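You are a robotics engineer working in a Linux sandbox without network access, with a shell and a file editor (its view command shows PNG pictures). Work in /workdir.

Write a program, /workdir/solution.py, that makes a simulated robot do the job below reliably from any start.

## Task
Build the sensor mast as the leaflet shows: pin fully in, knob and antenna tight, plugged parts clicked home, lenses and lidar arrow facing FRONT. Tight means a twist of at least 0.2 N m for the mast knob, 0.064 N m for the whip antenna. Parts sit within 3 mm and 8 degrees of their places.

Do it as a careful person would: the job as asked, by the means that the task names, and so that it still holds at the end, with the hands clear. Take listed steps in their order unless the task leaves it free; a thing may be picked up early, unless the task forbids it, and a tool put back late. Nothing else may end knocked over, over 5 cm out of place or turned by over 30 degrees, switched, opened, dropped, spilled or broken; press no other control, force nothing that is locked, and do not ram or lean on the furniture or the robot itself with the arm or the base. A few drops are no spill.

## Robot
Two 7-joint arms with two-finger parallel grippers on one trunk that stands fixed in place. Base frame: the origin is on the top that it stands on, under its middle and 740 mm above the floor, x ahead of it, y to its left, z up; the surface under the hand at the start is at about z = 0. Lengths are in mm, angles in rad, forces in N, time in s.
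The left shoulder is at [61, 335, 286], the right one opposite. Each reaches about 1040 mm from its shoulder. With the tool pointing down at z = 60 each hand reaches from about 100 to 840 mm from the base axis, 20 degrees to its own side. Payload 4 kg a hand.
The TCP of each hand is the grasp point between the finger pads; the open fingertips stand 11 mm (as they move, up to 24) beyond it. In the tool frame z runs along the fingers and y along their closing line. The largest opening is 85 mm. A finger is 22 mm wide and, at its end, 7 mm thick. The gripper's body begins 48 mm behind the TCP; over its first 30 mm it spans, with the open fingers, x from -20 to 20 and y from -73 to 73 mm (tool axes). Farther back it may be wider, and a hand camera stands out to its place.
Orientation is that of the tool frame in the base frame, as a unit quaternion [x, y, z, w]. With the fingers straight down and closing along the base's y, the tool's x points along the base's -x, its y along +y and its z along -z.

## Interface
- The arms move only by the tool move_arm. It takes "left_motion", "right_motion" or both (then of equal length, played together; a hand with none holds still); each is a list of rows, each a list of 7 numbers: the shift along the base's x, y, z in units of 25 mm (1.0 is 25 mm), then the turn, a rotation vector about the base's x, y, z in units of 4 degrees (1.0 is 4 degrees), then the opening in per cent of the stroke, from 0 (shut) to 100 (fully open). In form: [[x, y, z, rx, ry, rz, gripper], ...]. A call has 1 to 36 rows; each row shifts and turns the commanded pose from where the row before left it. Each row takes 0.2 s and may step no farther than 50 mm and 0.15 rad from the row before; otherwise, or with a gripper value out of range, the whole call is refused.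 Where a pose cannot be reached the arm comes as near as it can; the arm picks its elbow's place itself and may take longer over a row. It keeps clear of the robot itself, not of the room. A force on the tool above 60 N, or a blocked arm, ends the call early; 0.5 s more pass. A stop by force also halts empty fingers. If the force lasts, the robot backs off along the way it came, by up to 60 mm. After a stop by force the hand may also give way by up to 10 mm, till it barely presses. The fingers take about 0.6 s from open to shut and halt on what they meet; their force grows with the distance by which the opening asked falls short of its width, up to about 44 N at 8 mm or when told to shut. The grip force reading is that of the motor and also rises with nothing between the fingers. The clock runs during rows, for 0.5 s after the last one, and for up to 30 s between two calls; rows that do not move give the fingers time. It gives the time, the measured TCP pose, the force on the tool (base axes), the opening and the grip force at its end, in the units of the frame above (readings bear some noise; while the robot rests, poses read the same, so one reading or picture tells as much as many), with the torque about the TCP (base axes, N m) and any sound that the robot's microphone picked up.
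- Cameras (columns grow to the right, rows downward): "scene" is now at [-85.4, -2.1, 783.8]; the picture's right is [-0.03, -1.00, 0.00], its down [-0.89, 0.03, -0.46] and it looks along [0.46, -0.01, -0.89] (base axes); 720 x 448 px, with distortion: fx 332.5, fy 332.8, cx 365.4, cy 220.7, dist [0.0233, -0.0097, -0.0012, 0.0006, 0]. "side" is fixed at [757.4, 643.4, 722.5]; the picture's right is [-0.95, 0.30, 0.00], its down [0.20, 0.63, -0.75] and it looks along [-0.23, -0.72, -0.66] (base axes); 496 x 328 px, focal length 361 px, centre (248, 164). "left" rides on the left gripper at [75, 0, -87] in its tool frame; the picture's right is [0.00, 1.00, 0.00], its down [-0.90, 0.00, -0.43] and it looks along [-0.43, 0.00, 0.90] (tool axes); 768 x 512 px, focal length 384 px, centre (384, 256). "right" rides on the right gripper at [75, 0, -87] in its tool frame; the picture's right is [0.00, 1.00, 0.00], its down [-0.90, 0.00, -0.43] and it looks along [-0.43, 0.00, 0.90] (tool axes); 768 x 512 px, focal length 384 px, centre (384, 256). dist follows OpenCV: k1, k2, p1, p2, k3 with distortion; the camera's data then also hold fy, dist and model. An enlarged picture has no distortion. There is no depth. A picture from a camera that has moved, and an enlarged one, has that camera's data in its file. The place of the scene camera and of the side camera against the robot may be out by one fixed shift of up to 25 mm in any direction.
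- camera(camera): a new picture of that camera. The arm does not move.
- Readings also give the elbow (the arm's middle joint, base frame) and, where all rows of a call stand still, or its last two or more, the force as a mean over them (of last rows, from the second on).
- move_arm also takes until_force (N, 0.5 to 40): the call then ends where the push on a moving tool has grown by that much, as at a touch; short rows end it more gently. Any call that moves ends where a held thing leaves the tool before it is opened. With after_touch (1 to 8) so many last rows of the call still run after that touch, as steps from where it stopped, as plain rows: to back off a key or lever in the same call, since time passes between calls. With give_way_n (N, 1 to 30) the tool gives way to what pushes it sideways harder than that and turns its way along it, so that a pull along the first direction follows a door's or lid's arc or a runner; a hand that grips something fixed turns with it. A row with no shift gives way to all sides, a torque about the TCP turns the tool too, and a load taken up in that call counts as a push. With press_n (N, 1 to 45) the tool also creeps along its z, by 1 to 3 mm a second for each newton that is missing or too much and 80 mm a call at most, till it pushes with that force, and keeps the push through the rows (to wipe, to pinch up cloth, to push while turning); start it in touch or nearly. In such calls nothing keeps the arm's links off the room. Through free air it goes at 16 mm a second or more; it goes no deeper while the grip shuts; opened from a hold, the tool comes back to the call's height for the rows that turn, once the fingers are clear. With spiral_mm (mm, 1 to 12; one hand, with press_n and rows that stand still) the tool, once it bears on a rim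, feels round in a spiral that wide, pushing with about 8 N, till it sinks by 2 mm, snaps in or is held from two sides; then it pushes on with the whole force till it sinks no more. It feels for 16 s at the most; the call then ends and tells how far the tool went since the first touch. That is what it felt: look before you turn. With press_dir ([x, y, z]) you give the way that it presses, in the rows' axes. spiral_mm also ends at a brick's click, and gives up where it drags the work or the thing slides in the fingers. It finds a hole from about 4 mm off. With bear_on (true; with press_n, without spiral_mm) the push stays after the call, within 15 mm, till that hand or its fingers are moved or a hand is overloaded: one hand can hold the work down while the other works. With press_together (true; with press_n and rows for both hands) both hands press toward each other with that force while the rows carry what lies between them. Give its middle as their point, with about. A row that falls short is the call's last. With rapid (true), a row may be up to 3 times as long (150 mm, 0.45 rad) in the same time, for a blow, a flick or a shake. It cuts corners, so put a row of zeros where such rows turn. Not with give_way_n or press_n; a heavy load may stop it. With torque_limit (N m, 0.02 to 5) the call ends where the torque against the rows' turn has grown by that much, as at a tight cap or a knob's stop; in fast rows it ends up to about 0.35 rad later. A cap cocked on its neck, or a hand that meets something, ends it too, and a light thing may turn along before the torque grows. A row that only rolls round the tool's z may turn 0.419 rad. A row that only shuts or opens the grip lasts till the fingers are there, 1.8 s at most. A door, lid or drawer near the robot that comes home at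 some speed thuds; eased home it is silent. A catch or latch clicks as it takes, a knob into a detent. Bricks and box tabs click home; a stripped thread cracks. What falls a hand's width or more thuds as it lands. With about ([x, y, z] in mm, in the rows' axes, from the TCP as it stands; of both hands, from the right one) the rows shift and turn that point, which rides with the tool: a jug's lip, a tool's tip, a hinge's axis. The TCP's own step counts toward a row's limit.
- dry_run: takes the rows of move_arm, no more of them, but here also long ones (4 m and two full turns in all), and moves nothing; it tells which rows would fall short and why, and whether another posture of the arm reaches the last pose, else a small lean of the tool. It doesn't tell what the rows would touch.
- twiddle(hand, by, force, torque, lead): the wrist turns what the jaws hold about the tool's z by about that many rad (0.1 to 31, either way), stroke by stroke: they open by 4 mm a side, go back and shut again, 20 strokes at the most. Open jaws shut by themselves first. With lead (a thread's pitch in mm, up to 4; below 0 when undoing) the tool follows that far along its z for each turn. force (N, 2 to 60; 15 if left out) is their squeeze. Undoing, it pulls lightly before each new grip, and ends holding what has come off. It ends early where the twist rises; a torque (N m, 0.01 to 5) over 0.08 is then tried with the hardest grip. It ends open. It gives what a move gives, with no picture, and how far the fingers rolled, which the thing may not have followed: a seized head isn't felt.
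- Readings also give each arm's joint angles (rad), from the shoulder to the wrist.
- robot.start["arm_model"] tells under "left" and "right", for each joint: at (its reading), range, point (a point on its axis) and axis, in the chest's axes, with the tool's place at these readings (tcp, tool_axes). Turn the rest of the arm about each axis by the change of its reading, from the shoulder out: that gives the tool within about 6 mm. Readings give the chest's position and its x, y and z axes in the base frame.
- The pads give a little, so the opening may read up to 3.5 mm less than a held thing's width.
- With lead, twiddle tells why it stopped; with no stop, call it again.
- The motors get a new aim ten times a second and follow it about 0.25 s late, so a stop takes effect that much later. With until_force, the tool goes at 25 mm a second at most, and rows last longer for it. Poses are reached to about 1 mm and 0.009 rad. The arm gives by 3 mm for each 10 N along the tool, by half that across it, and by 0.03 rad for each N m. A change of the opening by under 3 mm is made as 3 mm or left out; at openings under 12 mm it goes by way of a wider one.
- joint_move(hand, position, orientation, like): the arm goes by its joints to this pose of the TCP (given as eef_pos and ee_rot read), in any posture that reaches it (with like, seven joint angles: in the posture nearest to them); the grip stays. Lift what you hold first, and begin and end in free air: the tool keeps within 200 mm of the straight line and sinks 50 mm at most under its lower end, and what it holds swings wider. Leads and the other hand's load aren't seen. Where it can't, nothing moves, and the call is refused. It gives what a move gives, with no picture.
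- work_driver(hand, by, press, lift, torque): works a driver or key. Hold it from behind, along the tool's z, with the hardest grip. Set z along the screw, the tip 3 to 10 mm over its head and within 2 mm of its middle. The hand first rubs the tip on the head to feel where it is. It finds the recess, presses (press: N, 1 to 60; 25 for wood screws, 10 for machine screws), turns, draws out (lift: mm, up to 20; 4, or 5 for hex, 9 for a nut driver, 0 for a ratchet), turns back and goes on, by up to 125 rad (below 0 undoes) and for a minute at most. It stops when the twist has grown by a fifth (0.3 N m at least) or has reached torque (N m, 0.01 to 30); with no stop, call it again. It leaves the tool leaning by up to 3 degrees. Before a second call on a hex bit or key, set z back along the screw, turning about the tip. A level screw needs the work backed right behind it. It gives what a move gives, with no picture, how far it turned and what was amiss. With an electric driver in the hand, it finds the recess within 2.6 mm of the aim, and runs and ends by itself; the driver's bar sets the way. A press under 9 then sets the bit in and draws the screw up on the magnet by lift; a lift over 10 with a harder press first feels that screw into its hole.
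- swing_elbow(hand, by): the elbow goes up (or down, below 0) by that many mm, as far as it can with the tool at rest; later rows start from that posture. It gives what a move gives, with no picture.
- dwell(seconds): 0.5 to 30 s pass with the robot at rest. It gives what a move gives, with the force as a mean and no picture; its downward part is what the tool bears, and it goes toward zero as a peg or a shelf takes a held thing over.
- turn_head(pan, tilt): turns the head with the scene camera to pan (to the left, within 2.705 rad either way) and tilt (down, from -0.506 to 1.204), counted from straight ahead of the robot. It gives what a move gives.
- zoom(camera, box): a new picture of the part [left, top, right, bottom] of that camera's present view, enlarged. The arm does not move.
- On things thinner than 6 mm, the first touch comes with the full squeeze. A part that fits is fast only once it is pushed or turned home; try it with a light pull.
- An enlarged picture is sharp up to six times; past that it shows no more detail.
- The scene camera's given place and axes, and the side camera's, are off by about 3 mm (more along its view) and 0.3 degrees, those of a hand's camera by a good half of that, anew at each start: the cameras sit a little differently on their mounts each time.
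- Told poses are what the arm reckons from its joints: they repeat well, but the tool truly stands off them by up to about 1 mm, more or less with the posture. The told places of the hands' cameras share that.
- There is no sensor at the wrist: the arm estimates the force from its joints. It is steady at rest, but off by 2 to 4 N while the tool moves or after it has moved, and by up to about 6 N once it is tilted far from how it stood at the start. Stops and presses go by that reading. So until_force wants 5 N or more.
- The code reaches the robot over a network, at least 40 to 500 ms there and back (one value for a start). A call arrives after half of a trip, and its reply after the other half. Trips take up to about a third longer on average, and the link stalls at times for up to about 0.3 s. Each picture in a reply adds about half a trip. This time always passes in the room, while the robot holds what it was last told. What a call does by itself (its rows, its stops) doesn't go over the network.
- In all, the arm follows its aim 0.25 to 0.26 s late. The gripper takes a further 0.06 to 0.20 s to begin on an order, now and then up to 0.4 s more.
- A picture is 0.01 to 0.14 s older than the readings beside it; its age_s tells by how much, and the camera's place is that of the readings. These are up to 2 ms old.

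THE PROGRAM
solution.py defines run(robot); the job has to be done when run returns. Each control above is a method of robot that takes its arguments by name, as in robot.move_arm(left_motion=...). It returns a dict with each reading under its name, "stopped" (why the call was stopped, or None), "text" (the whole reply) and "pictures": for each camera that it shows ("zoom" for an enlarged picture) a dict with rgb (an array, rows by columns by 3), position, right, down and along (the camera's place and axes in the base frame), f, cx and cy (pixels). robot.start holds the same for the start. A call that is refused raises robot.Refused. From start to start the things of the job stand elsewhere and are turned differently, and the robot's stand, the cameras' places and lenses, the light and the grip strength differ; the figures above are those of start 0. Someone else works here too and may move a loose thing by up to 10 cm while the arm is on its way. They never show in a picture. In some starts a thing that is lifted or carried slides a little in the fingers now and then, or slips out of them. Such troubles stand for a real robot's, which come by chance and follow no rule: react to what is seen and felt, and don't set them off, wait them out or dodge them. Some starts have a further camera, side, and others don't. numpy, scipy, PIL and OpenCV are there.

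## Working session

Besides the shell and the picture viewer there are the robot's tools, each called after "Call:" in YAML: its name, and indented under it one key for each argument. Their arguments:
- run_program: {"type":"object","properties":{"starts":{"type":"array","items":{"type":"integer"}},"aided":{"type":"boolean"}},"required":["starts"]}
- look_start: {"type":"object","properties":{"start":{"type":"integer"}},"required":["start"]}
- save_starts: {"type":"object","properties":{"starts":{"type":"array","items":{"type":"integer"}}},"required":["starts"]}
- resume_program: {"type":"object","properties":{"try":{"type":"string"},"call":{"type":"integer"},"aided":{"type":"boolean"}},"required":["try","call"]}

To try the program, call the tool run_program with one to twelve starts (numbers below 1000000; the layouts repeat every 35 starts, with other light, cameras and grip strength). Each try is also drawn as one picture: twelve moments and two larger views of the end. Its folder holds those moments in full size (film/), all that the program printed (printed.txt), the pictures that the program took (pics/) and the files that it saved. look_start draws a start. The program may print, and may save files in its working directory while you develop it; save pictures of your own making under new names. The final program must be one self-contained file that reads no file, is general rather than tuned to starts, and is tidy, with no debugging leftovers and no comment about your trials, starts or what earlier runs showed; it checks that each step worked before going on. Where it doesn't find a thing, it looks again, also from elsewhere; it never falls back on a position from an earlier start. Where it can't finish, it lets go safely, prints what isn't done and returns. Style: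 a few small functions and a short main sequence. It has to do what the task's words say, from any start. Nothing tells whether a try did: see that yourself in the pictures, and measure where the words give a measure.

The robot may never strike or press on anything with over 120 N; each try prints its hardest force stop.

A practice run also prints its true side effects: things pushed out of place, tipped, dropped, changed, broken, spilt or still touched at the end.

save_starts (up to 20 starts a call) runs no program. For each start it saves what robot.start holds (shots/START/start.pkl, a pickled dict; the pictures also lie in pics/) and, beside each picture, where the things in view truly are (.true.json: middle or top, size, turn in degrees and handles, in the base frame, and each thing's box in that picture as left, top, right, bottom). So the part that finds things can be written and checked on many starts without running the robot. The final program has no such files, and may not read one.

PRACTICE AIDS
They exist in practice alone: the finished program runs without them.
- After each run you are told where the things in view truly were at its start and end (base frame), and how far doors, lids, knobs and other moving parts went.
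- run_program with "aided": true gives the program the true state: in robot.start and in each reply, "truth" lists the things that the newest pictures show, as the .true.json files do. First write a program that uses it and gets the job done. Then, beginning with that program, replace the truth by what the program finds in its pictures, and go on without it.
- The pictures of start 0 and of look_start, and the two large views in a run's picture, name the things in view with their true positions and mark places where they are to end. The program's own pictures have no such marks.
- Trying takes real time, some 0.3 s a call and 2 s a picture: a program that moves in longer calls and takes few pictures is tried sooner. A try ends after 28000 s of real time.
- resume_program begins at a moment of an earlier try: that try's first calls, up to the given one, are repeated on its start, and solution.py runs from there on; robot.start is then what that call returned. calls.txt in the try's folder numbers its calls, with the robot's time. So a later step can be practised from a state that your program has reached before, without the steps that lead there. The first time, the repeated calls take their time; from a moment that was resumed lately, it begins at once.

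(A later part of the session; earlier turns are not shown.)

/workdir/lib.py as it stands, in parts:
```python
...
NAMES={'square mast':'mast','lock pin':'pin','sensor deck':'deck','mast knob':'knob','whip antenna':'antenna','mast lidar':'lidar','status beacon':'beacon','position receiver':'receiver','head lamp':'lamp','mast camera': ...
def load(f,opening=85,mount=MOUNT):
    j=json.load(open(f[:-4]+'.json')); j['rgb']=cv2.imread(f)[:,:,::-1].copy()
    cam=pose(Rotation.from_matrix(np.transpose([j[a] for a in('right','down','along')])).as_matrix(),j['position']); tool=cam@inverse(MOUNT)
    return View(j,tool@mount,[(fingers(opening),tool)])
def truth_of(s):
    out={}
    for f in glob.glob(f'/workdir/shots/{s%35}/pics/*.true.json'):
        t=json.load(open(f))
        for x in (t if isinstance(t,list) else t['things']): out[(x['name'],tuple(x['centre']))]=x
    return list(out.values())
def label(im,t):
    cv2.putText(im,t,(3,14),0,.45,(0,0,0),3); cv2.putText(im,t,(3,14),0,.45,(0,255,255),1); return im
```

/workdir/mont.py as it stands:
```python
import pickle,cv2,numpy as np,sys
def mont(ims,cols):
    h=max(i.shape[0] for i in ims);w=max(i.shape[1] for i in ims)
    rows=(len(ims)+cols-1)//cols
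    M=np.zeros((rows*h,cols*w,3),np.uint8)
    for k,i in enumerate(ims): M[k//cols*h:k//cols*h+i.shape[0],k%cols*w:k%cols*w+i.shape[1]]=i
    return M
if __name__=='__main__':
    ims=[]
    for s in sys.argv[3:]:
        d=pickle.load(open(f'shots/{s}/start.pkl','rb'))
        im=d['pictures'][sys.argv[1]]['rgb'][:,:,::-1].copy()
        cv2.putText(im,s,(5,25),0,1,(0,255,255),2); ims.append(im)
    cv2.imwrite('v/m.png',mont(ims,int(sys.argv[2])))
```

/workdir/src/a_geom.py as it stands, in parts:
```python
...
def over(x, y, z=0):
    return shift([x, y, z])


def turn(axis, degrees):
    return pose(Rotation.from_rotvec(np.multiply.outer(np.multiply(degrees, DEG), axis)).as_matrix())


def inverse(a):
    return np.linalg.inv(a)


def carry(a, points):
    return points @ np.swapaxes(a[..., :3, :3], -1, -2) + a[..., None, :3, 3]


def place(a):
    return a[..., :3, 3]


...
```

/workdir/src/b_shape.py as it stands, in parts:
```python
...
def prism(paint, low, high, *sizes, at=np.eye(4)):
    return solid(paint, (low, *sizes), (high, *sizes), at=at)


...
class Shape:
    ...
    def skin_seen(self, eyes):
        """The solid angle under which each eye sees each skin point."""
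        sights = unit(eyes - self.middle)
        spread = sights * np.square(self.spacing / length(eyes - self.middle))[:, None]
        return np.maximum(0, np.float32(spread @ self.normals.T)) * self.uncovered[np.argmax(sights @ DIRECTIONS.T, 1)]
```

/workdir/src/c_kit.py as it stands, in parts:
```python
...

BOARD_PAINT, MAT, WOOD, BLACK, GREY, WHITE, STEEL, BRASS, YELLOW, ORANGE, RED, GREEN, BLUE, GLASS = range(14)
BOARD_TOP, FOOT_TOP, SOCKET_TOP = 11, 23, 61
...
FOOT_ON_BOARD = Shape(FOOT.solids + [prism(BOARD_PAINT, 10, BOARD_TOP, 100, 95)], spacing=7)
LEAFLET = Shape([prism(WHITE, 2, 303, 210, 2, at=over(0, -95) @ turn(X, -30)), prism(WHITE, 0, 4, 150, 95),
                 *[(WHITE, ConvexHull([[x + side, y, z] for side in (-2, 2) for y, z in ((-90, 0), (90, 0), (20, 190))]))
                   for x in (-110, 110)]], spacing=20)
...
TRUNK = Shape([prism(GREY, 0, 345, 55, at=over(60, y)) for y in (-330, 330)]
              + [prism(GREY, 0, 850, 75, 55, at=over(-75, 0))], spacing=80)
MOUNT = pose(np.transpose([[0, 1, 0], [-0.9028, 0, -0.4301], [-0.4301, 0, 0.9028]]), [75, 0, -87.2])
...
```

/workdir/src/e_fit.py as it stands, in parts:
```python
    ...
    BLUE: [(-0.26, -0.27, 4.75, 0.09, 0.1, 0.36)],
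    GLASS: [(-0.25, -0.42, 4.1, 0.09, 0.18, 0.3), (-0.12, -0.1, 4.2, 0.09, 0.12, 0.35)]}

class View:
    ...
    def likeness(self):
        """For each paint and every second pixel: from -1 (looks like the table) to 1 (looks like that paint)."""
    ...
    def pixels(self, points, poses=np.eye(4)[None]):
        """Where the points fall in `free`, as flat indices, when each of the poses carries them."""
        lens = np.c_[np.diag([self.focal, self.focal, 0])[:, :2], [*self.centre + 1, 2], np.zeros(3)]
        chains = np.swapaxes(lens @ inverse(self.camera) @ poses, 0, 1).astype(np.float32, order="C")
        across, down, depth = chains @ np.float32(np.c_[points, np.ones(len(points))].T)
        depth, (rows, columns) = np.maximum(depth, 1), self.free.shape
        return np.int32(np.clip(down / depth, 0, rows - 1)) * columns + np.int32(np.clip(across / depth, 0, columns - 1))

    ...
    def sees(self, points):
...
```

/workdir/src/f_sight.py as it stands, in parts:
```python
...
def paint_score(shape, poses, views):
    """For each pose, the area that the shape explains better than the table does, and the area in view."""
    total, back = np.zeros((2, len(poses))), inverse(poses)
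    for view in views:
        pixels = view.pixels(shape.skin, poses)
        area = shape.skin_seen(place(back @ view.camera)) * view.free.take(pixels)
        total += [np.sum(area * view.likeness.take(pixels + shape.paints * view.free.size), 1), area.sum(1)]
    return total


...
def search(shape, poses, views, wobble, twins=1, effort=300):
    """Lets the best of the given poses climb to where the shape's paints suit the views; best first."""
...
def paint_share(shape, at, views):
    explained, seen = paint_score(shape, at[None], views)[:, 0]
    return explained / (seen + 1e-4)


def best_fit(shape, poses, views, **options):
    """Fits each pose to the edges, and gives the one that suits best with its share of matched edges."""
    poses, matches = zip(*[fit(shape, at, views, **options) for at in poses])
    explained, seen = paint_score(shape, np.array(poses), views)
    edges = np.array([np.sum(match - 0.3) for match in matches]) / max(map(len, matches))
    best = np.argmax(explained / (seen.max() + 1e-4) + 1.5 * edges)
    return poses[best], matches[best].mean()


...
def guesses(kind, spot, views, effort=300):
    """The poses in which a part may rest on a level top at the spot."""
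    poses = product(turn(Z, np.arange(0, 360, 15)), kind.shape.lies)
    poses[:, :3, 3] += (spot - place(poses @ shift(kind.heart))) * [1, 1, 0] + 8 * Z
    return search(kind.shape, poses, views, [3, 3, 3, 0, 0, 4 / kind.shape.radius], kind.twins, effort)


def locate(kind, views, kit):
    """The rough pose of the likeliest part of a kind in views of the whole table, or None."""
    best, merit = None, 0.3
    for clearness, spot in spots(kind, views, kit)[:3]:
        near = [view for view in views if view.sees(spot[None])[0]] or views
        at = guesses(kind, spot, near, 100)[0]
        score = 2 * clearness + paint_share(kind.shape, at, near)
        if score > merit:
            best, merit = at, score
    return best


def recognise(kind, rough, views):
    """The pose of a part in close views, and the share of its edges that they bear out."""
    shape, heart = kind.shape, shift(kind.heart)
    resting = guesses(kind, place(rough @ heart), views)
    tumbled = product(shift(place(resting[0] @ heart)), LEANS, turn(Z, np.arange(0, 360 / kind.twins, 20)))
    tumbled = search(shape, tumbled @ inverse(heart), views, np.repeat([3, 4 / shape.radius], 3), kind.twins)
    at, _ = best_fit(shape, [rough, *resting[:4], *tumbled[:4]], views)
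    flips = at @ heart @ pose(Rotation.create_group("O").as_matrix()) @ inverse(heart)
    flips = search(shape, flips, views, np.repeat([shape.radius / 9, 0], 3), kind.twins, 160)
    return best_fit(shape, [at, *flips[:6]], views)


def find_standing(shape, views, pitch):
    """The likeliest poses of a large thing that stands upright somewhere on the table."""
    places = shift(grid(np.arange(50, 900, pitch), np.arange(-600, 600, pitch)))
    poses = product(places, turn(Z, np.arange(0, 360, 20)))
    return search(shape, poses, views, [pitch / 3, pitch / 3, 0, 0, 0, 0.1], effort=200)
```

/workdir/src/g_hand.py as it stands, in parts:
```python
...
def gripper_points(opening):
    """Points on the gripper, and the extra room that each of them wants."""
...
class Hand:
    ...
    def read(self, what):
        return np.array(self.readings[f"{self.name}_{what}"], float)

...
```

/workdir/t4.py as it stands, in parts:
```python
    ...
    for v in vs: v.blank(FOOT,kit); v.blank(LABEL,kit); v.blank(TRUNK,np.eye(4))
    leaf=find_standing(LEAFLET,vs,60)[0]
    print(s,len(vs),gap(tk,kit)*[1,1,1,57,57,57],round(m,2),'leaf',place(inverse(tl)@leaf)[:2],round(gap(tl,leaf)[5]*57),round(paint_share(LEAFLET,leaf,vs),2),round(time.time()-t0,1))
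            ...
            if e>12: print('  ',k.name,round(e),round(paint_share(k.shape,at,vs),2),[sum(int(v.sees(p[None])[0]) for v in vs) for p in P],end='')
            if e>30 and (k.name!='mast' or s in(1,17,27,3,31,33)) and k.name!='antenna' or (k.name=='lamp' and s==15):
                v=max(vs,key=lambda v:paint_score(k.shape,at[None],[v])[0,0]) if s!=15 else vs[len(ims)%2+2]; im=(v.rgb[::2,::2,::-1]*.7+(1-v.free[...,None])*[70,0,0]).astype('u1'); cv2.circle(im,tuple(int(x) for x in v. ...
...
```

View /workdir/v/m.png

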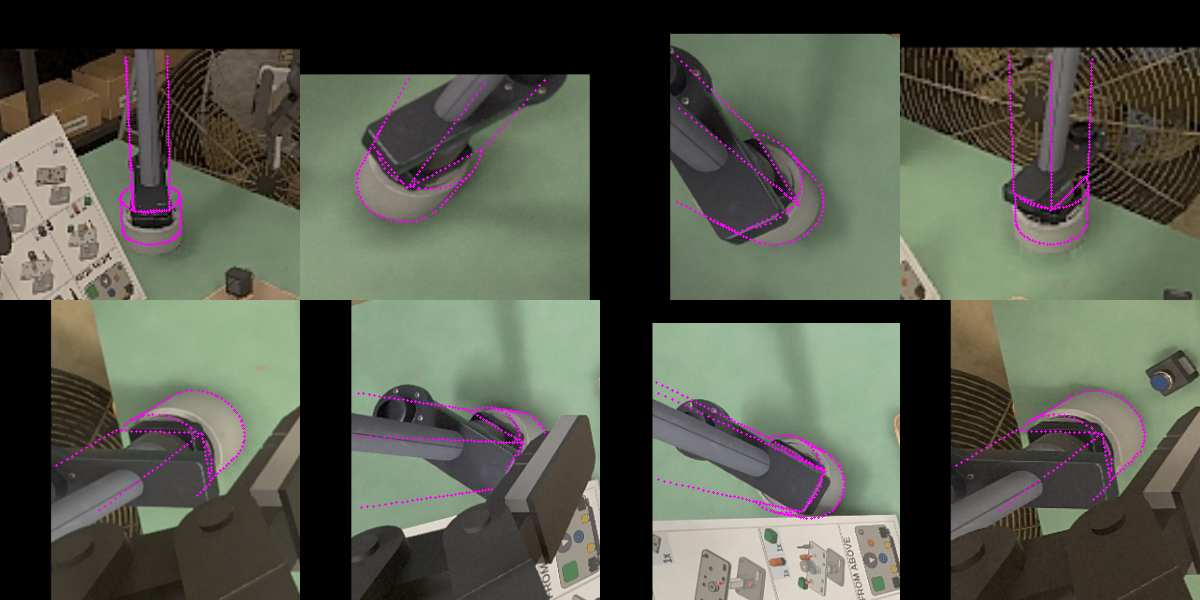

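```bash
cd /workdir && python3 - <<'E'
s=open('src/c_kit.py').read()
s=s.replace("+ [prism(GREY, 0, 850, 75, 55, at=over(-75, 0))], spacing=80)","+ [prism(GREY, 0, 140, 54), prism(GREY, 60, 850, 75, 45, at=over(-90, 0))], spacing=80)")
s=s.replace("BLUE, GLASS = range(14)","BLUE, GLASS, PAPER = range(15)")
a=s.index('LEAFLET = '); b=s.index('MAST = ')
s=s[:a]+s[a:b].replace('WHITE','PAPER')+s[b:]
open('src/c_kit.py','w').write(s)
s=open('src/e_fit.py').read()
s=s.replace("0.12, 0.35)]}","0.12, 0.35)],\n    PAPER: [(0.05, 0.12, 5.25, 0.03, 0.045, 0.18), (0.04, 0.11, 4.7, 0.06, 0.06, 0.4)]}")
open('src/e_fit.py','w').write(s)
s=open('src/f_sight.py').read()
s=s.replace('''        area = shape.skin_seen(place(back @ view.camera)) * view.free.take(pixels)
        total += [np.sum(area * view.likeness.take(pixels + shape.paints * view.free.size), 1), area.sum(1)]
''','''        likeness = view.likeness.take(pixels + shape.paints * view.free.size) * view.free.take(pixels)
        area = shape.skin_seen(place(back @ view.camera))
        total += [np.sum(area * likeness, 1), area.sum(1)]
''').replace("and the area in view.","and its whole area.")
s=s.replace('''    explained, seen = paint_score(shape, at[None], views)[:, 0]
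    return explained / (seen + 1e-4)''','''    explained, whole = paint_score(shape, at[None], views)[:, 0]
    return explained / whole''').replace("explained, seen =","explained, whole =").replace("(seen.max() + 1e-4)","whole.max()")
s=s.replace("if view.sees(spot[None])[0]] or views","if view.free.take(view.pixels(spot[None]))] or views")
s=s.replace("    return search(kind.shape, poses, views, [3, 3, 3, 0, 0, 4 / kind.shape.radius], kind.twins, effort)","    return search(kind.shape, poses, views, [*[kind.shape.radius / 8] * 3, 0, 0, 0.15], kind.twins, effort)")
s=s.replace("np.repeat([3, 4 / shape.radius], 3)","np.repeat([shape.radius / 8, 0.15], 3)").replace("shape.radius / 9","shape.radius / 8")
open('src/f_sight.py','w').write(s)
s=open('t4.py').read()
s=s.replace("leaf=find_standing(LEAFLET,vs,60)[0]","leaf=best_fit(LEAFLET,find_standing(LEAFLET,vs,60)[:2],vs,reach=8,doubt=(9,9,.01,1e-5,1e-5,.1))[0]").replace(" or (k.name=='lamp' and s==15)","").replace(" and k.name!='antenna'","").replace("(k.name!='mast' or s in(1,17,27,3,31,33))","True")
open('t4.py','w').write(s)
E
OMP_NUM_THREADS=1 python3 t4.py | grep -v '^[dpkbr]'
```

```text
1 6 [-0.81  1.58  1.08  0.   -0.01  0.01] 0.76 leaf [0.51 0.64] 0 0.29 1.9
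   antenna 291 0.19 [4]   5.7
12 6 [-0.96  2.7  -0.12  0.   -0.01 -0.21] 0.76 leaf [ 0.18 -0.27] 0 0.34 1.7
   camera 401 0.15 [3, 2]   mast 16 0.14 [2]   4.3
15 5 [ 3.29  2.9  -2.24 -0.   -0.    0.23] 0.69 leaf [-2.42 -1.68] 0 0.4 1.5
  none receiver   mast 22 0.11 [3]   4.1
17 6 [-2.03 -1.66  0.97  0.   -0.01 -0.1 ] 0.77 leaf [-2.81  1.4 ] 0 0.37 1.7
   knob 13 0.5 [4]   lamp 13 0.27 [2, 3]   antenna 274 0.13 [3]   mast 19 0.09 [4]   4.6
22 6 [-0.37 -1.24  1.19  0.    0.   -0.48] 0.72 leaf [-0.06  2.05] 0 0.34 1.7
   5.2
24 4 [-0.7   2.1  -0.35  0.01 -0.01 -0.06] 0.7 leaf [ 2.06 -1.35] 0 0.2 1.4
   receiver 22 0.62 [2]   antenna 12 0.08 [3]   mast 404 0.16 [3]   3.8
27 5 [-1.25  0.57 -2.22 -0.   -0.    0.32] 0.7 leaf [-1.15 -1.73] 0 0.41 1.4
   receiver 20 0.48 [2]   3.9
3 6 [-0.08  1.03  0.39  0.   -0.    0.2 ] 0.73 leaf [-2.42 -0.55] 0 0.3 1.7
   camera 13 0.39 [3, 4]   antenna 282 0.14 [4]   4.8
30 5 [ 0.39  0.78 -2.63 -0.01 -0.    0.  ] 0.68 leaf [0.4  0.17] 0 0.38 1.4
   3.9
31 6 [ 0.09 -0.7  -0.4  -0.   -0.   -0.37] 0.73 leaf [-0.1  -0.93] 0 0.29 1.7
   antenna 13 0.27 [3]   5.0
33 6 [ 0.92  0.79  1.83  0.    0.   -0.02] 0.76 leaf [ 0.1  -2.25] 0 0.28 1.9
   4.9
34 5 [ 3.65  2.45 -1.69 -0.   -0.    0.36] 0.71 leaf [-3.1  -0.96] 0 0.39 1.6
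   camera 203 0.03 [4, 0]   4.4
lamp +44 +37 -14 | +45 +37 -18 | +48 +46 -17 | +47 +40 -15 | +49 +39 -14 | +38 +37 -23 | +45 +42 -18 | +43 +38 -17 | +48 +46 -18 | +45 +38 -17 | +47 +33 -22 | +43 +40 -15
lidar +49 -38 | +48 -40 | +43 -30 | +44 -39 | +47 -36 | +49 -38 | +42 -38 | +44 -38 | +43 -39 | +48 -38 | +48 -40 | +44 -36
camera +46 -41 +40 | +48 -43 +38 | +42 +41 -20 | +44 +41 -35 | +48 +41 -20 | +43 +32 -18 | +47 +43 -22 | +46 +41 -40 | +44 +43 -23 | +41 +40 -16 | +47 +29 -20 | +47 -26 -21
antenna +37 -30 +27 | +38 +38 -33 | +40 +39 -26 | +39 -35 +35 | +38 +36 -31 | +39 +38 -34 | +42 +39 -16 | +37 -29 -28 | +40 +39 -33 | +41 +40 -31 | +41 +32 -25 | +40 +40 -33
mast +34 -17 -14 | +31 +31 -19 | +27 -25 -11 | +33 -15 -13 | +36 +15 -12 | +23 -20 -19 | +41 -28 -20 | +27 -16 -15 | +35 -15 -14 | +34 -24 -19 | +27 -15 -15 | +35 -15 -9
```

```bash
cd /workdir && python3 - <<'E'
import pickle
d=pickle.load(open('shots/0/start.pkl','rb')); print(d.keys()); print(d['arm_model']['left']['range'],d['arm_model']['right']['range'])
from lib import *
print(len(gripper_points(30)[0]))
for s in range(35):
    T=truth_of(s); f=[t for t in T if 'foot' in t['name']][0]; kit=over(*f['centre'][:2])@turn(Z,f['yaw'])
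    P=carry(inverse(kit),np.array([t['centre'] for t in T if t['name'] in NAMES])); A=P if s==0 else np.vstack([A,P])
print(A.min(0),A.max(0))
E
```

```text
dict_keys(['stopped', 'text', 'time', 'left_eef_pos', 'left_ee_rot', 'left_ft_force', 'left_ft_torque', 'left_grip_width', 'left_finger_force', 'left_joint angles', 'left_elbow', 'right_eef_pos', 'right_ee_rot', 'right_ft_force', 'right_ft_torque', 'right_grip_width', 'right_finger_force', 'right_joint angles', 'right_elbow', 'chest position', 'chest axes', 'head pan, tilt', 'pictures', 'arm_model'])
[[-3.05433, 3.05433], [-2.19911, 2.19911], [-3.05433, 3.05433], [0.03491, 2.53073], [-3.05433, 3.05433], [-2.04204, 2.04204], [-3.05433, 3.05433]] [[-3.05433, 3.05433], [-2.19911, 2.19911], [-3.05433, 3.05433], [0.03491, 2.53073], [-3.05433, 3.05433], [-2.04204, 2.04204], [-3.05433, 3.05433]]
487
[-415.07 -194.     11.  ] [442. 238.  66.]
```

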